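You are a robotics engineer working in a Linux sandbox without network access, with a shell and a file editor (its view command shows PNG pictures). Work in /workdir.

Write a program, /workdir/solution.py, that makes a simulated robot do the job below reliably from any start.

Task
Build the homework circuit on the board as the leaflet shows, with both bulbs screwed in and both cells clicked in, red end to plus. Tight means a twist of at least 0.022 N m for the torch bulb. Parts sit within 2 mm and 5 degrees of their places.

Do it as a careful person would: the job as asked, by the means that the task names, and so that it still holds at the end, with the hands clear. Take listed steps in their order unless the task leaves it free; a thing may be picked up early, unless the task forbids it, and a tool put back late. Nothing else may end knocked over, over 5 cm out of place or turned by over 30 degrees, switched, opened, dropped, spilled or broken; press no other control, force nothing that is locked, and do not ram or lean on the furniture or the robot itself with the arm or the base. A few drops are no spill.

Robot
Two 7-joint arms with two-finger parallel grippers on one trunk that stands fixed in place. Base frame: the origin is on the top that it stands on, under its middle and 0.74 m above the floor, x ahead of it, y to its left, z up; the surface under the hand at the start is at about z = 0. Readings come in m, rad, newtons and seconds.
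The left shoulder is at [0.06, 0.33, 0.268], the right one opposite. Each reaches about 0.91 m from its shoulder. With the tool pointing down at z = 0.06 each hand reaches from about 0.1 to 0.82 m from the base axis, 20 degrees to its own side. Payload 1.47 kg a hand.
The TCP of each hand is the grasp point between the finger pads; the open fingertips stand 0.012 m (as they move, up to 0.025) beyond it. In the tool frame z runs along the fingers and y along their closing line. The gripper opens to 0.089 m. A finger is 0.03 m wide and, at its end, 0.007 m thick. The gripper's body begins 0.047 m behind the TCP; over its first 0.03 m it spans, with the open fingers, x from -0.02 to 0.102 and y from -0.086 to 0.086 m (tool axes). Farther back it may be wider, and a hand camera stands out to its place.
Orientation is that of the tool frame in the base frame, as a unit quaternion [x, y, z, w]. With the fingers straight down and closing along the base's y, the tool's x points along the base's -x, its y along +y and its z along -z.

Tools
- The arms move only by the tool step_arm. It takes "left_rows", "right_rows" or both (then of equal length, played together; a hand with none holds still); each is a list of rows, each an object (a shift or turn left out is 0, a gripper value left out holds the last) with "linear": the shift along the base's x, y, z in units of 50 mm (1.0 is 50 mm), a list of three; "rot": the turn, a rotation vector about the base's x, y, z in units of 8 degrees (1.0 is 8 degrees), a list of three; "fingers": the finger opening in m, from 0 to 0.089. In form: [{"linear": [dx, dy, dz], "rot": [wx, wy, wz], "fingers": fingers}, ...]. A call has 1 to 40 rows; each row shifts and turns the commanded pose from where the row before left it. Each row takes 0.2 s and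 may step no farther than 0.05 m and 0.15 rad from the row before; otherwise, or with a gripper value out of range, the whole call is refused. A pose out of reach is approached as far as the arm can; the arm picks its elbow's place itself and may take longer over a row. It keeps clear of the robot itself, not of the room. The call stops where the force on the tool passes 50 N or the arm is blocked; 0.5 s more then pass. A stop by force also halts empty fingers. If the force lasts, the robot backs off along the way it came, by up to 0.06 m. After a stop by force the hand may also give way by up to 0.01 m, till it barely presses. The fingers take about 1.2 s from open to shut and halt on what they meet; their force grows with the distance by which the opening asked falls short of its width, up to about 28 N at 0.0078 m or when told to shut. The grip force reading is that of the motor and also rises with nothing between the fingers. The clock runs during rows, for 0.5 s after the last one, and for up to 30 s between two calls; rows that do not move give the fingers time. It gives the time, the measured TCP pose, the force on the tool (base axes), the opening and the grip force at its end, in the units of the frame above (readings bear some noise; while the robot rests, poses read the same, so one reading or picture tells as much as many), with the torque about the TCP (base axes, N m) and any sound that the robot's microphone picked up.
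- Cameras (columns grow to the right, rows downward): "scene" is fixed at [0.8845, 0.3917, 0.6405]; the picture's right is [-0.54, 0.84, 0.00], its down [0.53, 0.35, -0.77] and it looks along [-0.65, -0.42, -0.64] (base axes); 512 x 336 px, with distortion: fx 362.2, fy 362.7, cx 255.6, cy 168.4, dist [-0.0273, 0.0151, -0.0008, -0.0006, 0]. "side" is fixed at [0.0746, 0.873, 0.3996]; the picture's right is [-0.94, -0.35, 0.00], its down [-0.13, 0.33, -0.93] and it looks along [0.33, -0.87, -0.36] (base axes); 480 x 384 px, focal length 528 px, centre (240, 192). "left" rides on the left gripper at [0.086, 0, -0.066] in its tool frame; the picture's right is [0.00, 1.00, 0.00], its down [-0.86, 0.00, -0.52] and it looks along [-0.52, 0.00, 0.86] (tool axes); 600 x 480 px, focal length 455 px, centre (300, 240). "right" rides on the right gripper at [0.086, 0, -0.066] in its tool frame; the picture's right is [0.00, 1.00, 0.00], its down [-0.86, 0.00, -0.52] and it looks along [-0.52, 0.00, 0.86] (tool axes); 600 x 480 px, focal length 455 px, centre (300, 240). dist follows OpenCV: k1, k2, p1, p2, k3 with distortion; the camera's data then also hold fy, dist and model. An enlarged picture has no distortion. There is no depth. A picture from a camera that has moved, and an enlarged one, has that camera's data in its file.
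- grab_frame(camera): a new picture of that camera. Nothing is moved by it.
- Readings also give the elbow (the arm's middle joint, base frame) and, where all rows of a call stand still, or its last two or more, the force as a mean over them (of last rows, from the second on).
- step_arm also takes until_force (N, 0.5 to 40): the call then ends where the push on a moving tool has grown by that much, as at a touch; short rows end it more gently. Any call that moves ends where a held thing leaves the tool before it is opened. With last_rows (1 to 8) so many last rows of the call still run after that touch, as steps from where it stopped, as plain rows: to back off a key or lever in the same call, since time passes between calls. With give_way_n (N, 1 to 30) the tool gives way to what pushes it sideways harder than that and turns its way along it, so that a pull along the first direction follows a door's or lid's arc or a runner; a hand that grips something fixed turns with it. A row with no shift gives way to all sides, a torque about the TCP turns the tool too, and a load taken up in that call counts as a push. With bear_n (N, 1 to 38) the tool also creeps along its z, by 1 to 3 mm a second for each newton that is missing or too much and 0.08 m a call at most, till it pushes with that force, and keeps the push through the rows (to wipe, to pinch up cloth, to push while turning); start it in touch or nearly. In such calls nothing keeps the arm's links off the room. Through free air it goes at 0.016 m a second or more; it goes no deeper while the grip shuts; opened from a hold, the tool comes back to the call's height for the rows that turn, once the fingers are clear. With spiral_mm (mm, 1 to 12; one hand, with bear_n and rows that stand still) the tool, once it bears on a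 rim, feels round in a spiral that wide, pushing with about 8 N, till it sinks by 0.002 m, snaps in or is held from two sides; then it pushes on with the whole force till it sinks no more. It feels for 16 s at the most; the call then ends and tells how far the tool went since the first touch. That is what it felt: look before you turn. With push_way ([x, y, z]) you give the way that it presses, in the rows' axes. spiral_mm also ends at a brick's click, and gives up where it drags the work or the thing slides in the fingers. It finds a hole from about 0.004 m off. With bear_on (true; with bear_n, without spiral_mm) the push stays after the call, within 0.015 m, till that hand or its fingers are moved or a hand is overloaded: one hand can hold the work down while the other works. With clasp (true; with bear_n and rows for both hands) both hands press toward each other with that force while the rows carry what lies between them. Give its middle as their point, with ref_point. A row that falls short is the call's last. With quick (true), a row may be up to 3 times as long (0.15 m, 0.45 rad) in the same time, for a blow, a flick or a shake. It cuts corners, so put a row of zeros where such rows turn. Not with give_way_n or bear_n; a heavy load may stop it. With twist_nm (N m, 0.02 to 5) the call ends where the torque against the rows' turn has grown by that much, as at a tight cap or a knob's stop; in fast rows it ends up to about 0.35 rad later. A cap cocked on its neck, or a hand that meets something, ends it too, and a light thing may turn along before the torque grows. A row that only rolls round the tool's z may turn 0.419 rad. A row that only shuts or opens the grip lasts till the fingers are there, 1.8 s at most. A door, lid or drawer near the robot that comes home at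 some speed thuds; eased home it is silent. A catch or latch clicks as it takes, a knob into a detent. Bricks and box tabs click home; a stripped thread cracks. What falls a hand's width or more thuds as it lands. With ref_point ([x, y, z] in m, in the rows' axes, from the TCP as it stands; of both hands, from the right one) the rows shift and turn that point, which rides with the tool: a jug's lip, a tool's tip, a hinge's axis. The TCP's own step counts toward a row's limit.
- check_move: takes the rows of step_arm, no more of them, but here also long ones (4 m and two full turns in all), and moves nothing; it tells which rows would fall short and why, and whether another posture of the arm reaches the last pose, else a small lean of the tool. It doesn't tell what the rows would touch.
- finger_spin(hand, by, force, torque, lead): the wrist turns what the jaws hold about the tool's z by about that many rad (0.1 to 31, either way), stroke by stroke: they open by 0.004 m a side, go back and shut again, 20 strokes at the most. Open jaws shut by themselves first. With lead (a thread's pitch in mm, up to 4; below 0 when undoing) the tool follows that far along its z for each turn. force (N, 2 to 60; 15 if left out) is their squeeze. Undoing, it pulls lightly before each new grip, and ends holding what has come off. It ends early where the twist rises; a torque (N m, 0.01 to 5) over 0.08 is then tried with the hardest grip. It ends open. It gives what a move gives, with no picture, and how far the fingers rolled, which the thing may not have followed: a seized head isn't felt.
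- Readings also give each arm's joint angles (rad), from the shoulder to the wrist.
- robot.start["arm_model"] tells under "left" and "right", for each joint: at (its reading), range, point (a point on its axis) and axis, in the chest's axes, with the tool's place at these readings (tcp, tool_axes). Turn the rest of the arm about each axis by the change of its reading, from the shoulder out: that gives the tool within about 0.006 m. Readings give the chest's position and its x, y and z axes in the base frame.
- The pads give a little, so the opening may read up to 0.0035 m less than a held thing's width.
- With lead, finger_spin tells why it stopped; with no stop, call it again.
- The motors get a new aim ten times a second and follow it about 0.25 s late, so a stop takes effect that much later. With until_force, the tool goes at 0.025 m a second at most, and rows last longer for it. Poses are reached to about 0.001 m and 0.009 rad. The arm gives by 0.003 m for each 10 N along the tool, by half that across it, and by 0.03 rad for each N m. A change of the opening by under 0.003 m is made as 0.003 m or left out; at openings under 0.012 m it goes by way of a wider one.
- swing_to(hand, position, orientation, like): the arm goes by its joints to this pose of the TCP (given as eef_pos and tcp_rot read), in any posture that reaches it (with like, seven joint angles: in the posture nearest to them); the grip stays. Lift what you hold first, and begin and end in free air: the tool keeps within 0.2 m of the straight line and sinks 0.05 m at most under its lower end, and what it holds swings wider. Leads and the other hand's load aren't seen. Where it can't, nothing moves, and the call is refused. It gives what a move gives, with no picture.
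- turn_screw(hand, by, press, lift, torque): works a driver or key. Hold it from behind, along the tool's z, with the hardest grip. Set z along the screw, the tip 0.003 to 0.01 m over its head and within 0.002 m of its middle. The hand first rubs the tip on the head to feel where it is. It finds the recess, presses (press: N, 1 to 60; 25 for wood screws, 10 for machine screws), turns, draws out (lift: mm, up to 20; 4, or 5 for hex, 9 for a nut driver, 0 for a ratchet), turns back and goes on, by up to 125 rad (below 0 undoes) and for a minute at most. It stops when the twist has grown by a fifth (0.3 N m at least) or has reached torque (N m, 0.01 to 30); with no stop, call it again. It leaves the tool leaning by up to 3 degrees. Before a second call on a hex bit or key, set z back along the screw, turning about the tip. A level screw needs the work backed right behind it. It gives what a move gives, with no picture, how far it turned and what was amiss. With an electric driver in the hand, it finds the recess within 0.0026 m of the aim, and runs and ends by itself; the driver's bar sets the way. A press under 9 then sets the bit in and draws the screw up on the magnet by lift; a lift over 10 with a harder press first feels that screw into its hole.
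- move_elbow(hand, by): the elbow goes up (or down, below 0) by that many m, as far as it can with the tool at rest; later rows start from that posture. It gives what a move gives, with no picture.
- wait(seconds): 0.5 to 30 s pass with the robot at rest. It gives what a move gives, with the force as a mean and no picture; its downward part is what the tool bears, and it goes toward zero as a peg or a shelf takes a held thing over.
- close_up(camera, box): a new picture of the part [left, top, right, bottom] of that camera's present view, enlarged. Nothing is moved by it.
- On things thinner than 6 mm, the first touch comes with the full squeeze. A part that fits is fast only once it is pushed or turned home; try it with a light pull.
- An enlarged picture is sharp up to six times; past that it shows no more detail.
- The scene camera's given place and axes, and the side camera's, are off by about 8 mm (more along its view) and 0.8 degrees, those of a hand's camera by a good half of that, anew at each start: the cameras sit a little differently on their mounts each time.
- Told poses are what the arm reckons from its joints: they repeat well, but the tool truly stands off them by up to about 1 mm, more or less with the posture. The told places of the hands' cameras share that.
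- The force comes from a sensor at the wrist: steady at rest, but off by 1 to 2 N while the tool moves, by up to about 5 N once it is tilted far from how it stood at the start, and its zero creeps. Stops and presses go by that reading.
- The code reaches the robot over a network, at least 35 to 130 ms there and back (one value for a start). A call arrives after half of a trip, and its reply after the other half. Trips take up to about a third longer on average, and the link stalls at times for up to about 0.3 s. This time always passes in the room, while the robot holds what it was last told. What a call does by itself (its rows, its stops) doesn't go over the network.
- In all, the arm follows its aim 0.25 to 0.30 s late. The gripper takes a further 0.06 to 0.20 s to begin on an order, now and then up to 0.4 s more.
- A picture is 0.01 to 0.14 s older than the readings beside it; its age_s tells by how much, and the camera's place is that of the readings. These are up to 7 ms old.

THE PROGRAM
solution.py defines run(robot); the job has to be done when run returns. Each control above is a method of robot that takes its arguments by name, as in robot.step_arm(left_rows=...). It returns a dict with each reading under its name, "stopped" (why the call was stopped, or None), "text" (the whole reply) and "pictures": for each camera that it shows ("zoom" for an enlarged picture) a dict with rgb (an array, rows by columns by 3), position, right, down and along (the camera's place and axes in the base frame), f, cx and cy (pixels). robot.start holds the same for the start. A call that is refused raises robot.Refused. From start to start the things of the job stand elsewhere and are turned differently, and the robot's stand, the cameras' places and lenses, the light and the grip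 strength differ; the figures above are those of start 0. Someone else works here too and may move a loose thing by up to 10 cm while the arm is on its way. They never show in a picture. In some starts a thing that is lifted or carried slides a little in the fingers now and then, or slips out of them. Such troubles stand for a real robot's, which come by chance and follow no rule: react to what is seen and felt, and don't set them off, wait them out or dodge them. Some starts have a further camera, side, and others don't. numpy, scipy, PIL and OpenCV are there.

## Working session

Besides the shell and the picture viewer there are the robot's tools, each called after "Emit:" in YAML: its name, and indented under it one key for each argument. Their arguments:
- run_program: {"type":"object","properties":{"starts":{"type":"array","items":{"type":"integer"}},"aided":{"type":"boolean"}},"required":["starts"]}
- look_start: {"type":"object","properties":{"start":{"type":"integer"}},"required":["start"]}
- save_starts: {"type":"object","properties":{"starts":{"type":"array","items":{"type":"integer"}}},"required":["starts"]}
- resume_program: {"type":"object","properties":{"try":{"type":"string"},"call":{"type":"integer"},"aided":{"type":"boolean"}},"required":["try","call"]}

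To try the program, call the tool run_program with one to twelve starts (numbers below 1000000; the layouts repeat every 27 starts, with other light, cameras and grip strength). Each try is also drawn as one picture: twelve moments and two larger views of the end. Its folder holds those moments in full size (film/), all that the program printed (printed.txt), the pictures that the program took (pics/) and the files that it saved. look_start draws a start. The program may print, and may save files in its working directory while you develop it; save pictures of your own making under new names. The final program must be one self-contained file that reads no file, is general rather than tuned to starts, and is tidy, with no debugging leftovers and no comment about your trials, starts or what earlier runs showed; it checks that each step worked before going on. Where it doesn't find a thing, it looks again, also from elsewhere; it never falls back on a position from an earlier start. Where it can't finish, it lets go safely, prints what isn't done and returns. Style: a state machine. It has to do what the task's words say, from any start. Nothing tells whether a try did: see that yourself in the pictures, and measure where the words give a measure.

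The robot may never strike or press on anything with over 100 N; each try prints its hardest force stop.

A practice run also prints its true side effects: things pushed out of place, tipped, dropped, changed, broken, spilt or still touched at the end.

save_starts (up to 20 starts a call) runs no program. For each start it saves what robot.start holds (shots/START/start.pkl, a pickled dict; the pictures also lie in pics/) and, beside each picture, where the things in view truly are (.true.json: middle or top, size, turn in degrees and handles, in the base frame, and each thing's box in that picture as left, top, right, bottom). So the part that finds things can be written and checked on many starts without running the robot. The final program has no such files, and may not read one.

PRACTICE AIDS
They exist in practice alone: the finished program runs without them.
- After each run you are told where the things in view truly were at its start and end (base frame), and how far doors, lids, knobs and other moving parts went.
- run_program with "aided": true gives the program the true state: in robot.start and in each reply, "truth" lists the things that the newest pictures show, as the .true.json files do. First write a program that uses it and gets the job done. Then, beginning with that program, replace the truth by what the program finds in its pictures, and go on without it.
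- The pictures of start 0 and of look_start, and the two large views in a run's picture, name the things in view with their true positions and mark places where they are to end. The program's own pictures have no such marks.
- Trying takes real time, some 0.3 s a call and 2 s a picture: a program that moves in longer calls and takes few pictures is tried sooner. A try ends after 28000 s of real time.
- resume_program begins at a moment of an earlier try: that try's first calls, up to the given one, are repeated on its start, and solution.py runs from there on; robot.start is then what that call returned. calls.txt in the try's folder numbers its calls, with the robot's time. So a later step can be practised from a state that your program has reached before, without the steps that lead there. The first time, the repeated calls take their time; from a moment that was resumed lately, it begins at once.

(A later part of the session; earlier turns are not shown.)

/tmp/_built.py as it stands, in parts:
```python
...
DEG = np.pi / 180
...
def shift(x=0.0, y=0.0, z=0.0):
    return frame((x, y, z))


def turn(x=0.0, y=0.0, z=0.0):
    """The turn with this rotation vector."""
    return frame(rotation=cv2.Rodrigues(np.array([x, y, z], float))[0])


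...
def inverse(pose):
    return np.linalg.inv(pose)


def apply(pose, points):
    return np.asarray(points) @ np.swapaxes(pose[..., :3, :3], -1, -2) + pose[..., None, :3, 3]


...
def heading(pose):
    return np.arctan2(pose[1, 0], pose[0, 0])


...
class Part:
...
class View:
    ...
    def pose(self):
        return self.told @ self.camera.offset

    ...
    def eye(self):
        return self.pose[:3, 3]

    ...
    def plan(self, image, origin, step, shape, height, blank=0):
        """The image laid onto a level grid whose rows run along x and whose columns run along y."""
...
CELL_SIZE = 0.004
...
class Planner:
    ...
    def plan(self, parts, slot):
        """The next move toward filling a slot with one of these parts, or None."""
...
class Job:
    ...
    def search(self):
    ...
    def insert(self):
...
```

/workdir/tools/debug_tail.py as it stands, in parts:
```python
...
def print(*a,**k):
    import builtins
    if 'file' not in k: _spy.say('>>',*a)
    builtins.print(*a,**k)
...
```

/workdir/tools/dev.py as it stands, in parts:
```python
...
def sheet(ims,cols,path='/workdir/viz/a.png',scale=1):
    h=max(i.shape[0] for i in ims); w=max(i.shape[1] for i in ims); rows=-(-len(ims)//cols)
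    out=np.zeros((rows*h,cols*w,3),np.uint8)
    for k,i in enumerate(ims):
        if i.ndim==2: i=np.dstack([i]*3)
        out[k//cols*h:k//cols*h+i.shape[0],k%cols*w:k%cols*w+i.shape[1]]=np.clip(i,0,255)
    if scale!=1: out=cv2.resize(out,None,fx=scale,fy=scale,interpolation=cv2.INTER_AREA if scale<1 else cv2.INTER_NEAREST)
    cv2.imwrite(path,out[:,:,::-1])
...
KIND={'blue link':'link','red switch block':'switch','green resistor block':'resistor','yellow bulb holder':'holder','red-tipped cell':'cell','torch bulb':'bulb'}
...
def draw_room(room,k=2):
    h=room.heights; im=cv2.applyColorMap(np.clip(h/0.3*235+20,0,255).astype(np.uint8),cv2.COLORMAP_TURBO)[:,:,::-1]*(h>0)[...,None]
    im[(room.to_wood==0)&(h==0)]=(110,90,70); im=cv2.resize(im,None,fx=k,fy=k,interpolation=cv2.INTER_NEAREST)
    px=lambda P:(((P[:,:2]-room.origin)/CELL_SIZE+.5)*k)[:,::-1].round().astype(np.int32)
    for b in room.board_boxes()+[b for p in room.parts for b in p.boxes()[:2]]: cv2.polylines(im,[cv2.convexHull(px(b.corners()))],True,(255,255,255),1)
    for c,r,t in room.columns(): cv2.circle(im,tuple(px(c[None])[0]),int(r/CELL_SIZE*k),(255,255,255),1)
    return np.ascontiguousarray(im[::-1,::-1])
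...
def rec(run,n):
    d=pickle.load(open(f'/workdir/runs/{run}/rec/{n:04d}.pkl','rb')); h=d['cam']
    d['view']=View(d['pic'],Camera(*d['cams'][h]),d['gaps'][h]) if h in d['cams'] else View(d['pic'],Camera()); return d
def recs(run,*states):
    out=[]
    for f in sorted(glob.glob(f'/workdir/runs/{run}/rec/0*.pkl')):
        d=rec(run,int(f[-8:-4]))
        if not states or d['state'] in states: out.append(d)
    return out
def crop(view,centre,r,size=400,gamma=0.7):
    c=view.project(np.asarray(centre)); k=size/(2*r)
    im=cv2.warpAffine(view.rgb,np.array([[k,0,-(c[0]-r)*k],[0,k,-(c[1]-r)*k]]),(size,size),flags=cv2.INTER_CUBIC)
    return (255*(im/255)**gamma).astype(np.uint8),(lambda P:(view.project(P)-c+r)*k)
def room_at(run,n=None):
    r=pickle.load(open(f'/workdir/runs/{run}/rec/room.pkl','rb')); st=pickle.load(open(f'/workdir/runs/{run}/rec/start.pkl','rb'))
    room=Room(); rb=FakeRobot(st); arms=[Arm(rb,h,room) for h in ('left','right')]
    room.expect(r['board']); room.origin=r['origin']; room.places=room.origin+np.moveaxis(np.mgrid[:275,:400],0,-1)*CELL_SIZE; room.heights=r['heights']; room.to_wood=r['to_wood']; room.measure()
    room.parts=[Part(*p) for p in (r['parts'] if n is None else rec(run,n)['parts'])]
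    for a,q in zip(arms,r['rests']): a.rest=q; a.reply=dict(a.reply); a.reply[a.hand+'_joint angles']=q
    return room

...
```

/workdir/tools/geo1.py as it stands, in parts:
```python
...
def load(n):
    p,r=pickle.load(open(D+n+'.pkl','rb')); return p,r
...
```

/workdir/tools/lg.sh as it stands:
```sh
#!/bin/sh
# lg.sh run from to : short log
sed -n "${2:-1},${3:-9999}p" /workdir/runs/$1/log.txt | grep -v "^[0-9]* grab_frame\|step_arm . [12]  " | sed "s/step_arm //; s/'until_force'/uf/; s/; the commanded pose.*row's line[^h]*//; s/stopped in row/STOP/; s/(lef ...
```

```bash
cd /workdir && W=170 tools/lg.sh 017_start4 513 606; sed -n 594,606p runs/017_start4/log.txt | cut -c1-170
```

```text
== approach t=688 bulb left G(F, T, lean=55, offset=0.0, shallow=F) slot cost 3.2 [ 0.28  -0.26   0.007] -> [ 0.315 -0.08   0.048]
   part bulb hits 47/47 sure 1.00 moved [-0.1 -0.1  0. ] [-0.  -0.  -0.3] err [-4.2  3.3  0.2] yaw -30.3/-140.0
== grasp t=695
461 l 15 {uf: 4.0} [0.27, -0.2539, 0.0284] F [1.0, -1.4, 2.1] gap 0.0239 0.1 
465 l 7  [0.2699, -0.2538, 0.0838] F [1.1, -1.0, 2.0] gap 0.0143 16.0 
== carry t=703
== align t=713
   part bulb hits 31/38 sure 0.72 moved [ 0.1  0.6 -0. ] [ 0. -0. -0.] err [ 0.4 -0.1  5.5] yaw 63.9/-89.0
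   part bulb hits 30/40 sure 0.65 moved [ 0.   0.6 -0.4] [  0.  -32.9  -0. ] err [0.3 0.3 5.5] yaw -79.9/-89.0
   board share 0.94 n 48 moved [-0.2 -0.4 -0. ] [0.09 0.08 0.13]
471 l 10 {uf: 4.0} [0.3192, -0.1016, 0.0824] F [-0.5, -1.0, -1.1] gap 0.0143 16.2 
   part bulb hits 23/33 sure 0.70 moved [-0.2  0.5 -0. ] [-0. -0. -0.] err [ 0.1 -0.6  5.8] yaw 65.4/-89.0
   part bulb hits 30/40 sure 0.75 moved [ 0.4  0.6 -1.9] [  0.  -29.6  -0. ] err [-0.1  1.3  5.3] yaw -79.9/-89.0
   board share 0.92 n 53 moved [-0.4 -0.2 -0.1] [0.15 0.06 0.1 ]
473 l 7 {uf: 4.0} [0.3179, -0.1036, 0.0727] F [-1.4, -2.0, -1.7] gap 0.0143 15.8 
>> align: the bulb did not get above its place: None
== recover t=719
474 l 4  [0.3174, -0.1015, 0.1029] F [-0.9, -1.2, -1.4] gap 0.0143 15.5 
== carry t=721
== align t=724
   part bulb hits 31/39 sure 0.71 moved [ 0.2 -0.1 -0. ] [ 0. -0. -0.] err [0.3 1.3 5.2] yaw -79.9/-89.0
   part bulb hits 30/39 sure 0.71 moved [ 0.3 -0.   1.2] [ 0.  -5.9 -0. ] err [0.6 0.2 5.7] yaw -79.9/-89.0
   board share 0.91 n 46 moved [-0.1 -0.5  0.2] [0.11 0.06 0.1 ]
478 l 14 {uf: 4.0} [0.3189, -0.103, 0.0915] F [-1.1, -1.6, -0.9] gap 0.0143 16.0 
>> align: the bulb did not get above its place: None
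== recover t=727
== put_aside t=728
== carry t=729
== lay_down t=740
486 l 12 {uf: 4.0} [0.2776, -0.2588, 0.0543] F [0.8, -0.5, 1.2] gap 0.0143 16.6 
>> lay_down: the bulb did not get down to the table
== recover t=743
487 l 4  [0.2776, -0.2587, 0.0543] F [1.0, -0.4, 1.2] gap 0.0143 15.7 
== put_aside t=744
== carry t=745
== lay_down t=747
489 l 12 {uf: 4.0} [0.2782, -0.2592, 0.0542] F [0.8, -0.5, 1.3] gap 0.0143 16.1 
>> lay_down: the bulb did not get down to the table
== recover t=750
490 l 4  [0.2782, -0.259, 0.0541] F [0.7, -0.6, 1.5] gap 0.0143 16.0 
== put_aside t=751
== carry t=751
== lay_down t=753
492 l 12 {uf: 4.0} [0.278, -0.2594, 0.0537] F [0.9, -0.5, 1.2] gap 0.0143 15.9 
>> lay_down: the bulb did not get down to the table
== recover t=756
493 l 4  [0.278, -0.2593, 0.0538] F [0.7, -0.9, 1.1] gap 0.0143 16.1 
== put_aside t=757
== carry t=757
== lay_down t=760
495 l 12 {uf: 4.0} [0.2782, -0.2595, 0.0541] F [0.8, -0.3, 1.2] gap 0.0143 16.0 
>> lay_down: the bulb did not get down to the table
== recover t=762
496 l 5  [0.2782, -0.2594, 0.0541] F [1.0, -0.3, 1.4] gap 0.0143 16.2 
== let_down t=763
497 l 7 {uf: 4.0} [0.2776, -0.2598, 0.0327] F [0.7, -0.7, 1.3] gap 0.0149 16.2 STOP 4 forcehe tool got
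500 l 7  [0.278, -0.2586, 0.053] F [0.7, -0.8, 1.3] gap 0.0236 0.0 
== search t=769
   board share 0.97 n 60 moved [0.6 0.2 0.5] [ 0.01  0.02 -0.01]
   board share 0.97 n 70 moved [0.3 0.1 0.2] [-0.   -0.04 -0.01]
   board share 0.97 n 67 moved [0.4 0.2 0.6] [ 0.06 -0.   -0.01]
   height bulb None
== choose t=796
== approach t=800 bulb right G(T, T, lean=0, offset=-0.006, shallow=T) TABLE cost 2.2 [ 0.34  -0.344  0.012] -> [ 0.4   -0.26   0.007]
   part bulb hits 47/47 sure 1.00 moved [ 0.2  0.3 -0.2] [-0. -0.  0.] err [ 2.4  6.2 -0.3] yaw -100.3/79.0
== grasp t=808
525 r 15 {uf: 4.0} [0.3459, -0.351, 0.0396] F [0.6, 0.1, -0.2] gap 0.0381 0.2 
>> the fingers did not get hold of the bulb
== approach t=800 bulb right Grip(by_ends=True, flipped=True, lean=0, offset=-0.006, shallow=True) TABLE cost 2.2 [ 0.34  -0.344  0.012] -> [ 0.4   -0.26   0.007]
519 step_arm r 1  [0.2656, -0.2869, 0.2171] F [0.6, 0.1, -0.3] gap 0.0381 0.1 
520 step_arm r 2  [0.2656, -0.2869, 0.2171] F [0.7, 0.2, 0.1] gap 0.0381 0.0 
523 grab_frame right
   part bulb hits 47/47 sure 1.00 moved [ 0.2  0.3 -0.2] [-0. -0.  0.] err [ 2.4  6.2 -0.3] yaw -100.3/79.0
== grasp t=808
524 step_arm r 2  [0.3458, -0.3507, 0.0938] F [0.6, 0.2, -0.1] gap 0.0381 0.1 
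525 step_arm r 15 {'until_force': 4.0} [0.3459, -0.351, 0.0396] F [0.6, 0.1, -0.2] gap 0.0381 0.2 
526 step_arm r 1  [0.3475, -0.3511, 0.0429] F [0.4, -0.5, 1.5] gap 0.0211 0.1 stopped in row 1 (right hand): the held thing left the tool; the commanded pose is now the m
527 step_arm r 2  [0.3475, -0.351, 0.0429] F [0.6, -0.2, 1.5] gap 0.0211 0.0 stopped in row 1 (right hand): the held thing left the tool; the commanded pose is now the me
>> the fingers did not get hold of the bulb
528 step_arm r 1  [0.3475, -0.351, 0.0428] F [0.4, 0.1, -0.4] gap 0.0384 0.1 
529 step_arm r 2  [0.3475, -0.351, 0.0429] F [0.4, 0.2, -0.3] gap 0.0384 0.0 
```

```bash
cd /workdir && ls runs/017_start4 | head; grep -E "^ *(48[3-9]|49[0-7])\b" runs/017_start4/calls.txt | cut -c1-220; sed -n 547,556p runs/017_start4/log.txt | cut -c1-200
cat > /tmp/t.py <<'E'
import sys; sys.path.insert(0,'/workdir/tools')
from dev import *
for r in recs('017_start4','align','grasp','approach'):
    if 455<r['n']<500: print(r['n'],r['state'],r['postures']['left'],r['tools']['left'][:3,3],r['tools']['left'][:3,2],r['postures']['right'])
room=room_at('017_start4'); a=room.arms[0]; print(a.chain.low,a.chain.high)
E
python /tmp/t.py
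```

```text
calls.txt
film
film.png
log.txt
pics
printed.txt
rec
solution.py
483 761.4 s swing_to
484 762.5 s swing_to
485 763.7 s swing_to
486 766.1 s step_arm
487 766.9 s step_arm
488 768.6 s swing_to
489 771.0 s step_arm
490 771.8 s step_arm
491 773.5 s swing_to
492 775.9 s step_arm
493 776.7 s step_arm
494 778.6 s swing_to
495 781.0 s step_arm
496 781.8 s step_arm
497 783.5 s step_arm
>> align: the bulb did not get above its place: None
== recover t=727
479 step_arm l 2  [0.3191, -0.103, 0.0916] F [-1.2, -1.7, -1.0] gap 0.0143 16.0 
== put_aside t=728
== carry t=729
== lay_down t=740
486 step_arm l 12 {'until_force': 4.0} [0.2776, -0.2588, 0.0543] F [0.8, -0.5, 1.2] gap 0.0143 16.6 
>> lay_down: the bulb did not get down to the table
== recover t=743
487 step_arm l 4  [0.2776, -0.2587, 0.0543] F [1.0, -0.4, 1.2] gap 0.0143 15.7 
459 approach [ 1.073  0.55   0.351  1.983 -1.798  0.815  2.304] [ 0.27  -0.254  0.083] [ 0.71  -0.409 -0.573] [-0.897 -0.346 -0.393  1.871 -0.129  1.588  0.129]
464 grasp [ 1.094  0.681  0.33   1.946 -1.913  0.843  2.416] [ 0.27  -0.254  0.029] [ 0.706 -0.416 -0.574] [-0.897 -0.346 -0.393  1.871 -0.129  1.588  0.129]
470 align [ 1.14   0.785 -0.033  1.243 -0.159  1.756 -0.267] [ 0.319 -0.1    0.118] [-0.105  0.609 -0.786] [-0.897 -0.346 -0.393  1.871 -0.129  1.588  0.129]
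472 align [ 1.136  0.831 -0.028  1.265 -0.159  1.688 -0.255] [ 0.319 -0.102  0.082] [-0.105  0.609 -0.786] [-0.897 -0.346 -0.393  1.871 -0.129  1.588  0.129]
477 align [ 1.133  0.787 -0.026  1.237 -0.157  1.758 -0.265] [ 0.32  -0.101  0.118] [-0.11   0.607 -0.787] [-0.897 -0.346 -0.393  1.871 -0.129  1.588  0.129]
[-3.054 -2.025 -3.054 -0.052 -3.054 -1.658 -3.054] [3.054 2.059 3.054 3.159 3.054 3.107 3.054]
```

```bash
cd /workdir && cat > solution.py <<'E'
import numpy as np
def run(robot):
    r=robot.wait(seconds=0.5)
    print(r['left_joint angles'], r['left_eef_pos'], r['left_tcp_rot'], r['left_elbow'])
    rows=[{"linear":[0,0,-0.08]}]*11
    print(robot.check_move(left_rows=rows)['text'])
    for k in range(4):
        r=robot.step_arm(left_rows=rows[:3]+[{}],until_force=4)
        print(r['left_joint angles'], r['left_eef_pos'], r['stopped'])
    print(r['text'])
    print(robot.check_move(left_rows=[{"linear":[0,0,0.2]}]*3)['text'])
E
```

```text
(no output)
```

Emit:
resume_program:
  try: "017_start4"
  call: 485
  aided: true

```text
start 4: the program ran to its end; ended at 770 s after 7 calls; force stops 0; side effects: wj bulb0 is still touched; picture: runs/021_start4/film.png
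truly, at the start (base frame, m): blue link middle [0.195, 0.096, 0.008], turned 9.0 degrees; blue link middle [0.389, 0.133, 0.008], turned 19.0 degrees; blue link middle [0.362, 0.257, 0.008], turned 63.0 degrees; blue link middle [0.283, 0.237, 0.008], turned -106.0 degrees; blue link middle [0.169, -0.027, 0.008], turned 69.0 degrees; red switch block middle [0.175, -0.236, 0.014], turned -160.0 degrees; green resistor block middle [0.306, 0.112, 0.011], turned -47.0 degrees; yellow bulb holder middle [0.439, -0.369, 0.013], turned 170.0 degrees; yellow bulb holder middle [0.153, -0.145, 0.013], turned 7.0 degrees; torch bulb middle [0.311, -0.259, 0.007], turned -120.0 degrees; red-tipped cell middle [0.574, -0.36, 0.007], turned 169.0 degrees; torch bulb middle [0.338, -0.35, 0.012], turned 79.0 degrees; red-tipped cell middle [0.239, -0.386, 0.007], turned 146.0 degrees; circuit leaflet middle [0.589, -0.074, 0.133], turned -81.0 degrees; bulb and cell rack middle [0.336, -0.347, 0.007], turned -83.0 degrees; wooden push knob middle [0.365, 0.325, 0.017], turned -90.0 degrees
truly, at the end (base frame, m): blue link middle [0.35, -0.185, 0.02], turned -180.0 degrees; blue link middle [0.315, -0.01, 0.02], turned 90.0 degrees; blue link middle [0.35, 0.025, 0.02], turned 180.0 degrees; blue link middle [0.315, -0.15, 0.02], turned 90.0 degrees; blue link middle [0.28, -0.045, 0.02], turned -179.0 degrees; red switch block middle [0.385, -0.15, 0.026], turned 90.0 degrees; green resistor block middle [0.28, -0.115, 0.023], turned 0.0 degrees; yellow bulb holder middle [0.245, -0.08, 0.025], turned 90.0 degrees; yellow bulb holder middle [0.315, -0.081, 0.025], turned 90.0 degrees; torch bulb middle [0.285, -0.263, 0.014], turned -139.0 degrees; red-tipped cell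 middle [0.385, -0.08, 0.023], turned -90.0 degrees; torch bulb middle [0.338, -0.35, 0.012], turned 79.0 degrees; red-tipped cell middle [0.385, -0.01, 0.023], turned -90.0 degrees; bulb and cell rack middle [0.336, -0.347, 0.007], turned -83.0 degrees; circuit leaflet middle [0.589, -0.074, 0.133], turned -81.0 degrees; white plug middle [0.559, -0.49, 0.005], turned 0.0 degrees
[1.072, 0.55, 0.353, 1.981, -1.794, 0.819, 2.293] [0.27, -0.2545, 0.0839] [0.856, -0.231, 0.446, 0.118] [0.137, 0.15, 0.4921]
every row is in reach
[1.079, 0.579, 0.349, 1.976, -1.82, 0.827, 2.321] [0.27, -0.2544, 0.0715] None
[1.084, 0.607, 0.344, 1.967, -1.843, 0.834, 2.346] [0.2698, -0.2542, 0.0594] None
[1.089, 0.637, 0.339, 1.958, -1.866, 0.841, 2.37] [0.27, -0.2539, 0.0472] None
[1.093, 0.665, 0.333, 1.948, -1.888, 0.848, 2.393] [0.2703, -0.254, 0.0354] None
time_s: 770.3
left_eef_pos: [0.2703, -0.254, 0.0354]
left_tcp_rot: [0.857, -0.231, 0.446, 0.117]
left_contact_force: [1.0, -1.3, 2.1]
left_wrist_torque: [0.23, 0.32, 0.08]
left_finger_gap: 0.0143
left_gripper_force: 16.0
left_joint angles: [1.093, 0.665, 0.333, 1.948, -1.888, 0.848, 2.393]
left_elbow: [0.1462, 0.127, 0.4679]
right_eef_pos: [0.1245, -0.7022, 0.3972]
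right_tcp_rot: [0.765, -0.644, 0.001, 0.001]
right_contact_force: [0.5, 0.2, 0.2]
right_wrist_torque: [0.01, 0.09, -0.01]
right_finger_gap: 0.0301
right_gripper_force: 0.1
right_joint angles: [-0.895, -0.347, -0.393, 1.873, -0.131, 1.588, 0.129]
right_elbow: [0.0109, -0.3009, 0.56]
left joints allow a turn about the tool's z of: [5.411, -0.698]
chest position: [-0.0001, 0.0001, 0.268]
chest axes: [[1.0, 0.0, 0.0], [0.0, 1.0, 0.0], [0.0, 0.0, 1.0]]
every row is in reach
```

```bash
cd /workdir && cat > /tmp/t.py <<'E'
import re,glob
for f in sorted(glob.glob('runs/017_*/log.txt')):
    L=open(f).read().split('\n'); 
    for i,l in enumerate(L):
        if l.startswith('== align'):
            P=[x for x in L[i+1:i+5] if x.startswith('   part')][:2]
            if len(P)<2: continue
            h=[int(re.search(r'hits (\d+)',p).group(1)) for p in P]
            if h[1]>1.08*h[0]+1 or 'bulb' in P[0]:
                print(f.split('/')[1][4:],i,'|',P[0][8:].split(' yaw')[0],'|',P[1].split('hits')[1].split(' yaw')[0])
E
python /tmp/t.py | sed 's/  */ /g; s/moved//g; s/sure//g' | cut -c1-170
```

```text
start1 130 | holder hits 18/85  0.21  [ 0.6 0.1 -0. ] [-0. 0. 0.] err [0.2 0.8 0.2] | 54/78  0.69  [ 2.1 -2.3 -0.6] [ 0. -0.3 0. ] err [ 2.6 2.4 -0.4]
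start10 196 | holder hits 53/93  0.57  [-0.4 -0.1 -0. ] [ 0. 0. -0.] err [-0.4 -0.1 -0.3] | 61/93  0.66  [ 0.4 -0.1 -1.1] [0. 0.4 0. ] err [-0.4 -0.9 -1.4]
start10 304 | link hits 60/68  0.88  [-0.1 0. -0. ] [ 0. -0. 0.] err [-0.2 -0.2 -0.5] | 72/78  0.92  [-0.8 0.1 -0.8] [0. 0.1 0. ] err [ 0.5 -0.3 -1.4]
start10 376 | link hits 44/52  0.85  [-0.4 0. -0. ] [-0. -0. 0.] err [-0.3 -0.4 -0.7] | 60/67  0.90  [-1.5 0.1 -2.2] [0. 3.6 0. ] err [ 0.8 -0.5 -2.9]
start10 550 | bulb hits 20/34  0.59  [0. 0.1 0. ] [ 0. -0. 0.] err [-0.6 0.4 6.7] | 28/39  0.72  [-0.3 -0.4 3.4] [-0. -1.3 0. ] err [2.8 1.1 7. ]
start11 272 | link hits 60/78  0.77  [ 0.2 -0.2 -0. ] [-0. 0. 0.] err [-0.1 -0.7 -0.3] | 66/78  0.85  [ 0.6 -0.2 -0.5] [-0. 0.3 0. ] err [-0.1 -1.1 -0.8]
start11 544 | bulb hits 27/35  0.77  [ 0.2 0.2 -0. ] [0. 0. 0.] err [-0.2 1. 6.6] | 20/39  0.51  [-1.4 -0.6 3.8] [ -0. -23.2 0. ] err [3.7 1.6 8.2]
start11 607 | bulb hits 23/33  0.69  [ 0.3 -0.1 -0. ] [ 0. -0. -0.] err [ 0.5 -0.2 5.9] | 23/40  0.57  [-0.2 -0.1 1.7] [ -0. -22.4 0. ] err [-1. -0.7 6.4]
start12 72 | switch hits 88/109  0.81  [-0.2 -0.2 -0. ] [-0. 0. 0.] err [-0.4 -0.2 -0.2] | 97/109  0.89  [ 0.4 -0.2 -0.8] [-0. 0.1 0. ] err [-0.4 -0.8 -1.1]
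start12 253 | link hits 62/78  0.79  [ 0.2 -0.2 -0. ] [-0. 0. 0.] err [-0.1 -0.2 -0.4] | 69/78  0.88  [ 0.7 -0.2 -0.7] [-0. 0.3 0. ] err [-0.1 -0.7 -1. ]
start12 572 | bulb hits 30/40  0.75  [ 0.1 -0.3 -0. ] [-0. 0. 0.] err [-1.3 0.2 5.5] | 27/41  0.66  [0.4 0.1 0.1] [ 0. -33.4 -0. ] err [-1.1 0.5 5.2]
start12 613 | bulb hits 27/34  0.79  [-0.2 -0.2 -0. ] [-0. -0. -0.] err [-0.7 1.2 5.6] | 18/39  0.46  [0.8 0. 2.7] [ 0. -16.8 -0. ] err [-1.8 -1.3 4.6]
start2 139 | holder hits 52/94  0.30  [-0.2 0.1 -0. ] [0. 0. 0.] err [-0. 1.2 0.5] | 59/94  0.32  [ 0.5 0.1 -0.8] [ 0. 0.3 -0. ] err [-0. 1.8 -0.3]
start3 67 | switch hits 26/97  0.27  [ 1.1 -0.2 -0. ] [0. 0. 0.] err [-0.4 -0.5 3.3] | 72/98  0.73  [-1.3 -0.1 -3.4] [ 0. 1.3 -0. ] err [-0.3 2. -0.1]
start3 140 | holder hits 43/104  0.41  [ 0.9 0. -0. ] [-0. 0. -0.] err [0.4 0.8 0.4] | 69/105  0.66  [-1.2 0. -2.2] [ 0. 1.8 -0. ] err [ 0.3 -1.2 -1.7]
start3 243 | link hits 64/79  0.81  [-0.2 0.1 -0. ] [-0. -0. -0.] err [-0.1 0.9 -0.6] | 72/79  0.91  [-0.7 0.1 -0.6] [-0. -0.3 -0. ] err [-0.6 0.9 -1.1]
start3 564 | bulb hits 25/35  0.71  [ 0.2 -0. -0. ] [-0. 0. 0.] err [0.4 0.2 6.1] | 26/39  0.67  [ 0.5 -0.3 -0.5] [-0. -8.1 0. ] err [0.7 0.6 5.7]
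start3 626 | bulb hits 29/35  0.83  [ 0.5 0.1 -0. ] [ 0. 0. -0.] err [ 0.4 -0.3 5.8] | 22/36  0.61  [ 0.9 -0. -0.5] [ 0. -33.4 -0. ] err [0.8 0. 5.3]
start4 67 | switch hits 69/96  0.72  [-0.1 0.3 -0. ] [-0. -0. 0.] err [ 0.1 -0.4 0.5] | 77/97  0.79  [-1.6 0.2 -1.3] [-0. -0.3 -0. ] err [ 0. 1.1 -0.8]
start4 139 | holder hits 51/93  0.24  [-0.4 -0.4 -0. ] [ 0. 0. -0.] err [ 0.4 -0.6 0.1] | 59/94  0.27  [ 0.6 -0.4 -1.2] [ 0. 0.3 -0. ] err [ 0.4 0.4 -1. ]
start4 525 | bulb hits 31/38  0.72  [ 0.1 0.6 -0. ] [ 0. -0. -0.] err [ 0.4 -0.1 5.5] | 30/40  0.65  [ 0. 0.6 -0.4] [ 0. -32.9 -0. ] err [0.3 0.3 5.5]
start4 540 | bulb hits 31/39  0.71  [ 0.2 -0.1 -0. ] [ 0. -0. -0.] err [0.3 1.3 5.2] | 30/39  0.71  [ 0.3 -0. 1.2] [ 0. -5.9 -0. ] err [0.6 0.2 5.7]
start4 651 | bulb hits 21/35  0.60  [ 0.2 0.2 -0. ] [ 0. -0. -0.] err [0.4 0.3 5.3] | 19/39  0.49  [-1.8 0.6 1.8] [ 0. -21.5 -0. ] err [ 2.2 -0. 7.3]
start4 819 | bulb hits 22/32  0.69  [ 0.3 -0.2 0. ] [-0. 0. -0.] err [-0.3 0.2 5.1] | 24/35  0.69  [ 0.6 -0.1 -1.8] [ 0. -32.7 -0. ] err [-1.1 1.8 4.8]
start5 103 | resistor hits 66/96  0.69  [ 0.3 0.4 -0. ] [ 0. -0. -0.] err [-0.7 -0.6 0.6] | 73/96  0.76  [-0.7 0.3 -1.2] [-0. -0.2 -0. ] err [ 0.3 -0.6 -0.6]
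start5 212 | link hits 61/77  0.79  [ 0.3 -0.4 -0. ] [ 0. 0. -0.] err [-0.7 0.3 0.2] | 67/77  0.87  [ 1.2 -0.4 -1. ] [ 0. 0.2 -0. ] err [-1.6 0.2 -0.8]
start5 247 | link hits 58/77  0.75  [-0.3 0.4 -0. ] [-0. -0. -0.] err [-1.3 -0.5 -0.4] | 67/77  0.87  [-0.9 0.4 -0.8] [-0. -0.3 -0. ] err [-1.3 -1.2 -1.2]
start5 282 | link hits 51/77  0.66  [ 0.9 0.1 -0. ] [-0. 0. -0.] err [-0.8 0.3 1.8] | 68/78  0.87  [-0.4 0. -1.6] [-0. 2.5 -0. ] err [0.6 0.4 0.2]
start5 373 | link hits 73/78  0.94  [-0.2 0. -0. ] [-0. -0. -0.] err [0.4 0.6 0.4] | 80/89  0.90  [-0.4 0. -0.2] [-0. -0.1 -0. ] err [0.6 0.6 0.2]
start5 473 | cell hits 23/45  0.51  [-0.7 -0.2 -0. ] [-0. 0. -0.] err [-1. 0.3 0.3] | 26/46  0.57  [-0.3 -0.2 -0.8] [-0. -0. -0.] err [-0.9 -0.1 -0.4]
start6 140 | holder hits 50/93  0.28  [-0.2 1.2 -0. ] [ 0. 0. -0.] err [-1.2 -0.7 -0.1] | 58/92  0.34  [ 0.4 1.2 -0.9] [-0. 0.5 -0. ] err [-1.3 -0. -0.9]
start6 313 | link hits 38/78  0.49  [-0.1 0.1 -0. ] [ 0. -0. -0.] err [ 0.3 -0.7 0.3] | 43/79  0.54  [0.3 0.1 0.4] [-0. -1.9 -0. ] err [ 0.6 -0.7 0.7]
start6 350 | link hits 63/75  0.84  [ 0. 1.3 -0. ] [-0. 0. 0.] err [ 1.3 1. -0.4] | 70/75  0.93  [ 0.7 1.3 -0.7] [-0. 0.1 0. ] err [ 1.3 0.4 -1.2]
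start6 548 | bulb hits 33/39  0.80  [-0.4 -1.2 0. ] [-0. -0. 0.] err [-1.8 0.3 4.6] | 21/39  0.49  [ 0.1 -1. 0.8] [ -0. -29.5 0. ] err [-1.7 -0.6 4.2]
start6 625 | bulb hits 28/38  0.63  [-0. -1. 0.] [-0. -0. 0.] err [-1.4 -0.9 5. ] | 26/39  0.58  [ 0.2 -1. -1.4] [ -0. -15.9 0. ] err [-1.6 0.5 4.8]
start6 643 | bulb hits 17/37  0.20  [ 0.3 -0.4 -0. ] [0. 0. 0.] err [-2.4 -1.1 4.6] | 17/38  0.19  [ 0.2 -0.4 -0.7] [0. 1.4 0. ] err [-2.6 -0.4 4.7]
start7 69 | switch hits 75/106  0.71  [-0.1 -0.2 -0. ] [-0. 0. -0.] err [-1. -0.4 -0.1] | 86/105  0.82  [ 1.1 -0.2 -1.4] [-0. 0.2 -0. ] err [-1. -1.6 -1.5]
start7 105 | resistor hits 68/97  0.70  [ 0.2 -0.3 -0. ] [-0. 0. 0.] err [-0.3 -0.9 -0.3] | 75/97  0.77  [ 1.2 -0.3 -1.2] [-0. -0. 0.] err [ 0.7 -0.9 -1.6]
start7 142 | holder hits 56/93  0.37  [ 0.2 -0.4 -0. ] [-0. 0. -0.] err [-0.1 -0.3 0.1] | 62/93  0.41  [ 0.9 -0.3 -0.8] [-0. 0.7 0. ] err [-0.2 0.3 -0.7]
start7 214 | link hits 63/77  0.82  [ 0.6 -0.4 -0. ] [-0. 0. -0.] err [-0.8 -0.3 -0. ] | 70/77  0.91  [ 1.5 -0.3 -1. ] [-0. 0.2 -0. ] err [-1.7 -0.3 -1.1]
start7 320 | link hits 62/80  0.78  [-0.2 -0.3 -0. ] [ 0. 0. -0.] err [-0.9 -1.5 0.2] | 69/79  0.87  [-0. -0.2 -0.2] [0. 0.6 0. ] err [-0.9 -1.6 -0. ]
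start7 376 | link hits 62/77  0.81  [ 0.2 -0.3 -0. ] [-0. 0. -0.] err [-1.4 -0.5 -0.1] | 69/77  0.90  [ 1.1 -0.3 -1.2] [-0. 0.3 0. ] err [-2.3 -0.5 -1.3]
start7 526 | bulb hits 28/40  0.70  [-0.5 0.5 -0. ] [ 0. -0. -0.] err [-1.1 -0.4 6.2] | 23/40  0.57  [-1.1 -0.1 1.2] [ -0. -27.7 0. ] err [ 0.2 -0.6 6.7]
start7 588 | bulb hits 29/35  0.83  [-0.1 0.3 0. ] [ 0. -0. -0.] err [-0.6 -0.5 5.9] | 30/40  0.75  [ 0.2 0.3 -1.2] [ 0. -19.9 -0. ] err [ 0.3 -1.3 5.7]
start8 165 | holder hits 46/94  0.29  [-0.6 -0.1 -0. ] [ 0. -0. -0.] err [0.9 0.4 0.8] | 68/96  0.42  [ 0.4 -0.1 -1.5] [ 0. -2.8 -0. ] err [ 0.9 1.5 -0.7]
start8 534 | bulb hits 31/40  0.78  [-0.7 0.3 -0. ] [ 0. -0. -0.] err [-0.3 0.3 6.3] | 23/41  0.56  [-0.2 -0.2 0.9] [ 0. -31.7 -0. ] err [0.7 0.1 5.8]
start8 599 | bulb hits 20/35  0.57  [-0.3 0.1 -0. ] [ 0. -0. -0.] err [-0.5 0.5 6.2] | 30/42  0.71  [-0.1 0.2 -0.7] [ 0. -7.1 -0. ] err [0.1 0.1 6.1]
start9 602 | bulb hits 25/33  0.76  [0.1 0. 0. ] [ 0. -0. -0.] err [0. 0.1 5.8] | 22/35  0.63  [0.8 0.1 1.6] [ -0. -18.3 0. ] err [ 1.2 -0.9 5.1]
start9 666 | bulb hits 26/33  0.79  [ 0.1 0.1 -0. ] [ 0. -0. 0.] err [0.4 0.2 6.3] | 24/40  0.60  [0.2 0.2 0.2] [ -0. -10.1 -0. ] err [0.3 0. 6.2]
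```

```bash
cd /workdir && cat > solution.py <<'E'
import numpy as np
def run(robot):
    def show(r): print(r['time_s'],r['right_eef_pos'],r['right_tcp_rot'],r['right_joint angles'],r['stopped'],[l for l in r['text'].split('\n') if ':' not in l[:24] or 'row' in l or 'short' in l], [k for k in r if not k.startswith(('left','right'))])
    show(robot.step_arm(right_rows=[{"linear":[0,0,1]}]*4))
    show(robot.step_arm(right_rows=[{"linear":[0.5,0,0]}]*30))
    show(robot.step_arm(right_rows=[{"linear":[-0.2,0,0]}]*3))
    show(robot.step_arm(right_rows=[{"linear":[-0.2,0,0]}]*3))
    show(robot.step_arm(right_rows=[{"linear":[-1,0,0]}]*5))
    show(robot.step_arm(right_rows=[{"rot":[0,0,0.7]}]*30))
    show(robot.step_arm(right_rows=[{"linear":[0,0,0.2]}]*3))
    show(robot.step_arm(right_rows=[{"linear":[0,0,-0.2]}]*3))
    show(robot.step_arm(right_rows=[{"rot":[0,0,-0.7]}]*3))
E
```

```text
(no output)
```

Emit:
run_program:
  starts: [0]
  aided: true

```text
start 0: the program ran to its end; ended at 17 s after 9 calls; force stops 0; side effects: none; picture: runs/022_start0/film.png
truly, at the start (base frame, m): blue link middle [0.18, 0.007, 0.008], turned -61.0 degrees; blue link middle [0.042, 0.211, 0.008], turned 93.0 degrees; blue link middle [0.201, 0.198, 0.008], turned 33.0 degrees; blue link middle [0.301, 0.331, 0.008], turned -48.0 degrees; blue link middle [0.118, 0.219, 0.008], turned -60.0 degrees; red switch block middle [0.221, -0.195, 0.014], turned 41.0 degrees; green resistor block middle [0.441, 0.348, 0.011], turned -178.0 degrees; yellow bulb holder middle [0.183, -0.261, 0.013], turned 175.0 degrees; yellow bulb holder middle [0.444, -0.121, 0.013], turned 27.0 degrees; torch bulb middle [0.475, -0.297, 0.007], turned -112.0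 degrees; red-tipped cell middle [0.122, -0.102, 0.007], turned 180.0 degrees; torch bulb middle [0.477, -0.138, 0.008], turned -158.0 degrees; red-tipped cell middle [0.191, -0.071, 0.007], turned -132.0 degrees; circuit leaflet middle [0.603, 0.043, 0.133], turned -90.0 degrees; bulb and cell rack middle [0.388, -0.247, 0.007], turned -82.0 degrees; wooden push knob middle [0.365, 0.425, 0.017], turned -90.0 degrees
truly, at the end (base frame, m): blue link middle [0.18, 0.007, 0.008], turned -61.0 degrees; blue link middle [0.042, 0.211, 0.008], turned 93.0 degrees; blue link middle [0.201, 0.198, 0.008], turned 33.0 degrees; blue link middle [0.301, 0.331, 0.008], turned -48.0 degrees; blue link middle [0.118, 0.219, 0.008], turned -60.0 degrees; red switch block middle [0.221, -0.195, 0.014], turned 41.0 degrees; green resistor block middle [0.441, 0.348, 0.011], turned -178.0 degrees; yellow bulb holder middle [0.183, -0.261, 0.013], turned 175.0 degrees; yellow bulb holder middle [0.444, -0.121, 0.013], turned 27.0 degrees; torch bulb middle [0.475, -0.297, 0.007], turned -112.0 degrees; red-tipped cell middle [0.122, -0.102, 0.007], turned 180.0 degrees; torch bulb middle [0.477, -0.138, 0.008], turned -158.0 degrees; red-tipped cell middle [0.191, -0.071, 0.007], turned -132.0 degrees; wooden push knob middle [0.365, 0.425, 0.017], turned -90.0 degrees; circuit leaflet middle [0.603, 0.043, 0.133], turned -90.0 degrees; rubber buffer middle [0.3, 0.425, 0.007], turned -90.0 degrees
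] [0.398, 0.674, -0.017, 0.405, 0.012, 2.061, -2.749] None ['right hand out of reach, approached as far as the arm can: row 6 (row 6: the arm is stretched; short by 0.017 m and 0.0 rad)', "right joints allow a turn about the tool's z of: [5.934, -0.349]"] ['stopped', 'text', 'time_s', 'chest position', 'chest axes', 'truth', 'pictures']
4.4 [0.5513, -0.1119, 0.4471] [0.0, 1.0, 0.0, 0.0] [0.443, 0.375, -0.04, 0.906, 0.016, 1.862, -2.731] None ["right joints allow a turn about the tool's z of: [5.934, -0.349]"] ['stopped', 'text', 'time_s', 'chest position', 'chest axes', 'truth', 'pictures']
5.6 [0.5213, -0.1119, 0.4472] [0.0, 1.0, 0.0, 0.0] [0.463, 0.229, -0.028, 1.115, 0.005, 1.798, -2.704] None ["right joints allow a turn about the tool's z of: [5.76, -0.349]"] ['stopped', 'text', 'time_s', 'chest position', 'chest axes', 'truth', 'pictures']
8.0 [0.272, -0.1118, 0.4478] [0.0, 1.0, 0.0, 0.0] [0.583, -0.499, 0.136, 1.864, 0.066, 1.773, -2.424] None ["right joints allow a turn about the tool's z of: [6.283, -0.698]"] ['stopped', 'text', 'time_s', 'chest position', 'chest axes', 'truth', 'pictures']
13.8 [0.2706, -0.1126, 0.4477] [0.854, -0.52, -0.002, 0.001] [3.056, -1.346, -0.447, 1.695, -0.899, 2.574, -3.056] None ['right hand out of reach, approached as far as the arm can: row 22 (row 22: joint 1, 7 at its end (1 is at the shoulder); short by 0.001 m and 0.105 rad)', "right joints allow a turn about the tool's z of: [6.283, 0.0]"] ['stopped', 'text', 'time_s', 'chest position', 'chest axes', 'truth', 'pictures']
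14.8 [0.2693, -0.1139, 0.4567] [0.854, -0.52, -0.002, 0.001] [3.058, -1.316, -0.443, 1.663, -0.892, 2.58, -3.061] None ['right hand out of reach, approached as far as the arm can: row 2 (row 2: joint 1, 7 at its end (1 is at the shoulder); short by 0.011 m and 0.0 rad)', "right joints allow a turn about the tool's z of: [6.283, 0.0]"] ['stopped', 'text', 'time_s', 'chest position', 'chest axes', 'truth', 'pictures']
16.1 [0.2693, -0.1138, 0.4266] [0.854, -0.52, -0.002, 0.001] [3.032, -1.407, -0.459, 1.784, -0.895, 2.548, -3.04] None ["right joints allow a turn about the tool's z of: [6.283, 0.0]"] ['stopped', 'text', 'time_s', 'chest position', 'chest axes', 'truth', 'pictures']
17.3 [0.2692, -0.1135, 0.4269] [0.768, -0.64, -0.001, 0.001] [2.955, -1.368, -0.501, 1.796, -0.876, 2.485, -2.81] None ["right joints allow a turn about the tool's z of: [6.283, -0.175]"] ['stopped', 'text', 'time_s', 'chest position', 'chest axes', 'truth', 'pictures']
```

```bash
cd /workdir && cat > /tmp/t.py <<'E'
import sys; sys.path.insert(0,'/workdir/tools')
from dev import *
ims=[]
for run,n in (('017_start4',523),('017_start4',540),):
    while not os.path.exists(f'/workdir/runs/{run}/rec/{n:04d}.pkl'): n+=1
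    d=rec(run,n); ims.append(crop(d['view'],(0.338,-0.35,0.012),230 if n==523 else 110,560)[0])
sheet(ims,2)
# racks & parts for all layouts
for st in range(27):
    T={}
    for f in glob.glob(f'/workdir/shots/{st}/pics/*.true.json')+glob.glob(f'/workdir/shots/{st}/*.true.json'):
        j=json.load(open(f)); 
        for x in (j if isinstance(j,list) else j['things']): T[x['name'],tuple(x.get('centre',x.get('middle',())))]=x
    rack=[x for x in T.values() if 'rack' in x['name']]
    if not rack: print(st,'no rack'); continue
    r=rack[0]; R=shift(*r['centre'])@turn(z=r['yaw']*DEG)
    o=[]
    for x in T.values():
        if x['name'] in KIND:
            p=apply(inverse(R),[x['centre']])[0]
            if abs(p[0])<r['size'][0]/2+0.04 and abs(p[1])<r['size'][1]/2+0.04: o.append('%s(%.0f,%.0f,z%.0f)'%(KIND[x['name']],p[0]*1000,p[1]*1000,x['centre'][2]*1000))
    print(st,r['size'] if st==0 else '',*o)
E
python /tmp/t.py
```

```text
0 [0.112, 0.09, 0.013] bulb(62,79,z7)
1 
2 no rack
3  cell(-27,-60,z9)
4  bulb(-90,-14,z7) bulb(3,2,z12)
5  bulb(74,17,z7)
6 no rack
7 
8 
9 
10  bulb(89,0,z7)
11 
12 
13 
14 no rack
15  bulb(5,8,z12)
16 no rack
17 no rack
18 
19 
20  bulb(88,48,z7)
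21  holder(74,-84,z13) cell(72,-19,z7)
22 
23  cell(-78,32,z9)
24 
25  cell(-83,-44,z7)
26 no rack
```

View /workdir/viz/a.png

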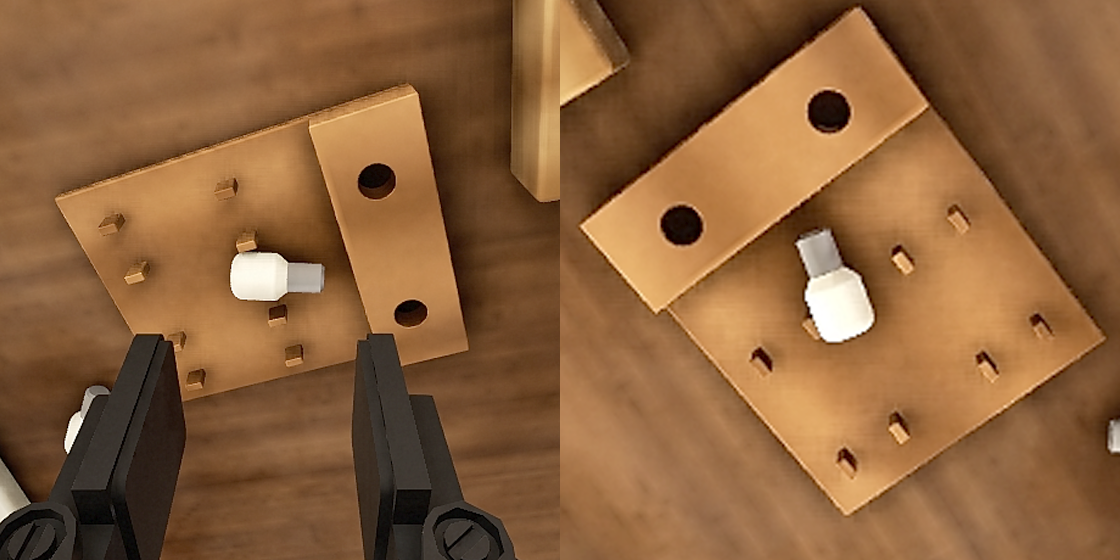

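```bash
cd /workdir && cat > /tmp/t.py <<'E'
import sys; sys.path.insert(0,'/workdir/tools')
from dev import *
ims=[];ims2=[]
for run in ('017_start5','017_start10'):
    room=room_at(run); R=recs(run,'search')
    b=[p for p in room.parts if p.kind=='bulb' and p.pose[2,3]<0.02]
    if not b:
        for r in recs(run)[::-1]:
            b=[Part(*p) for p in r['parts'] if p[0]=='bulb' and p[1][2,3]<0.02]
            if b: break
    b=b[0]; print(run,b.pose[:3,3],heading(b.pose)/DEG)
    ims.append(crop(R[-1]['view'],b.pose[:3,3],130,450)[0])
    if b not in room.parts: room.parts.append(b)
    im=draw_room(room,8); c=((b.pose[:2,3]-room.origin)/CELL_SIZE*8).astype(int); c=np.array(im.shape[:2])-c
    ims2.append(im[c[0]-225:c[0]+225,c[1]-225:c[1]+225])
sheet(ims+ims2,2)
E
python /tmp/t.py
```

```text
017_start5 [ 0.408 -0.401  0.007] 45.962243252363756
017_start10 [ 0.399 -0.259  0.007] -145.08645734584297
```

View /workdir/viz/a.png

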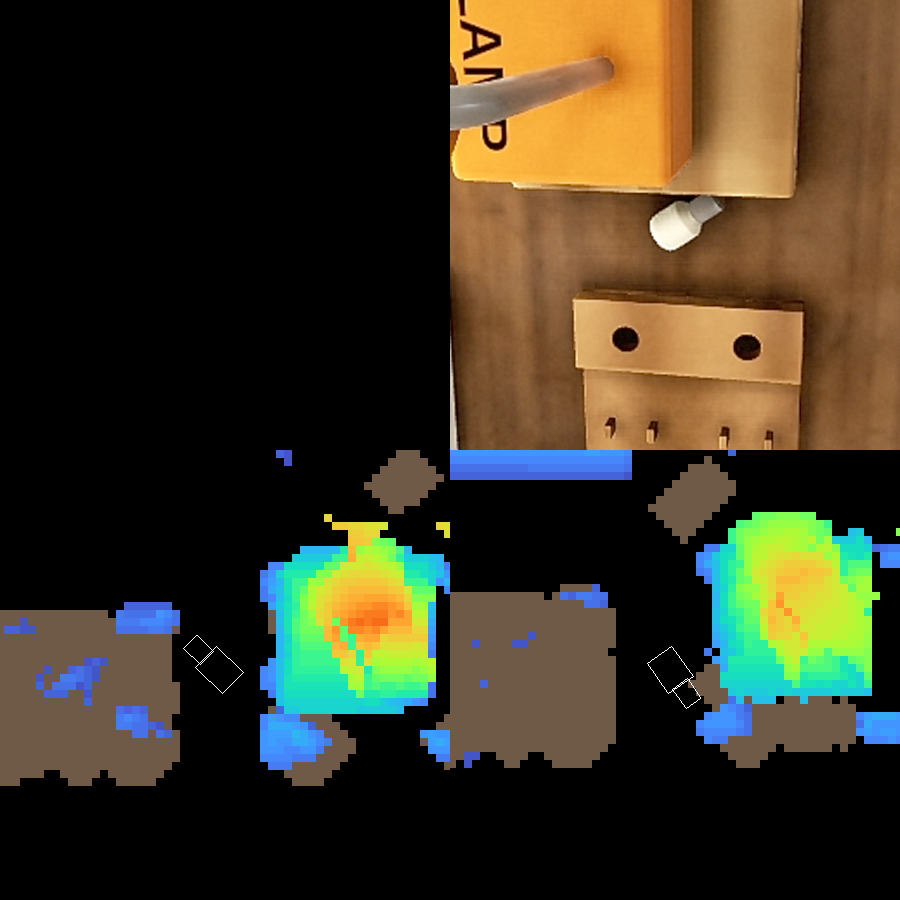

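```bash
cd /workdir && cat > /tmp/t.py <<'E'
import sys; sys.path.insert(0,'/workdir/tools')
from dev import *
run='017_start4'
R=[r for r in recs(run,'approach','search') if r['n']>=519]
print([(r['n'],r['view'].eye.round(3).tolist()) for r in R][:12])
rack=shift(0.336,-0.347,0)@turn(z=-83*DEG)
# top-down maps at several heights from several views
ims=[]
V=[r['view'] for r in R if r['state']=='approach' and np.linalg.norm(r['part'][1][:2,3]-(0.34,-0.35))<0.02]
print(len(V))
for v in (V[0],V[1],V[-1]):
  for z in (0.005,0.011,0.013):
    f=v.plan(v.rgb,np.array([0.336-0.04,-0.347-0.04]),0.00022,(364,364),z); f=(255*(f/255)**0.8).astype(np.uint8)
    for k in range(0,364,45): f[k,::3]=255; f[::3,k]=255
    ims.append(f)
sheet(ims,3)
E
python /tmp/t.py
```

```text
[(523, [0.427, -0.372, 0.162]), (534, [0.437, -0.351, 0.301]), (537, [0.298, -0.256, 0.3]), (540, [0.287, -0.424, 0.301]), (544, [0.363, -0.317, 0.129]), (567, [0.407, -0.249, 0.201]), (602, [0.265, -0.331, 0.162]), (614, [0.439, -0.351, 0.3]), (617, [0.299, -0.257, 0.301]), (620, [0.288, -0.425, 0.301]), (625, [0.423, -0.372, 0.161]), (636, [0.439, -0.353, 0.301])]
7
```

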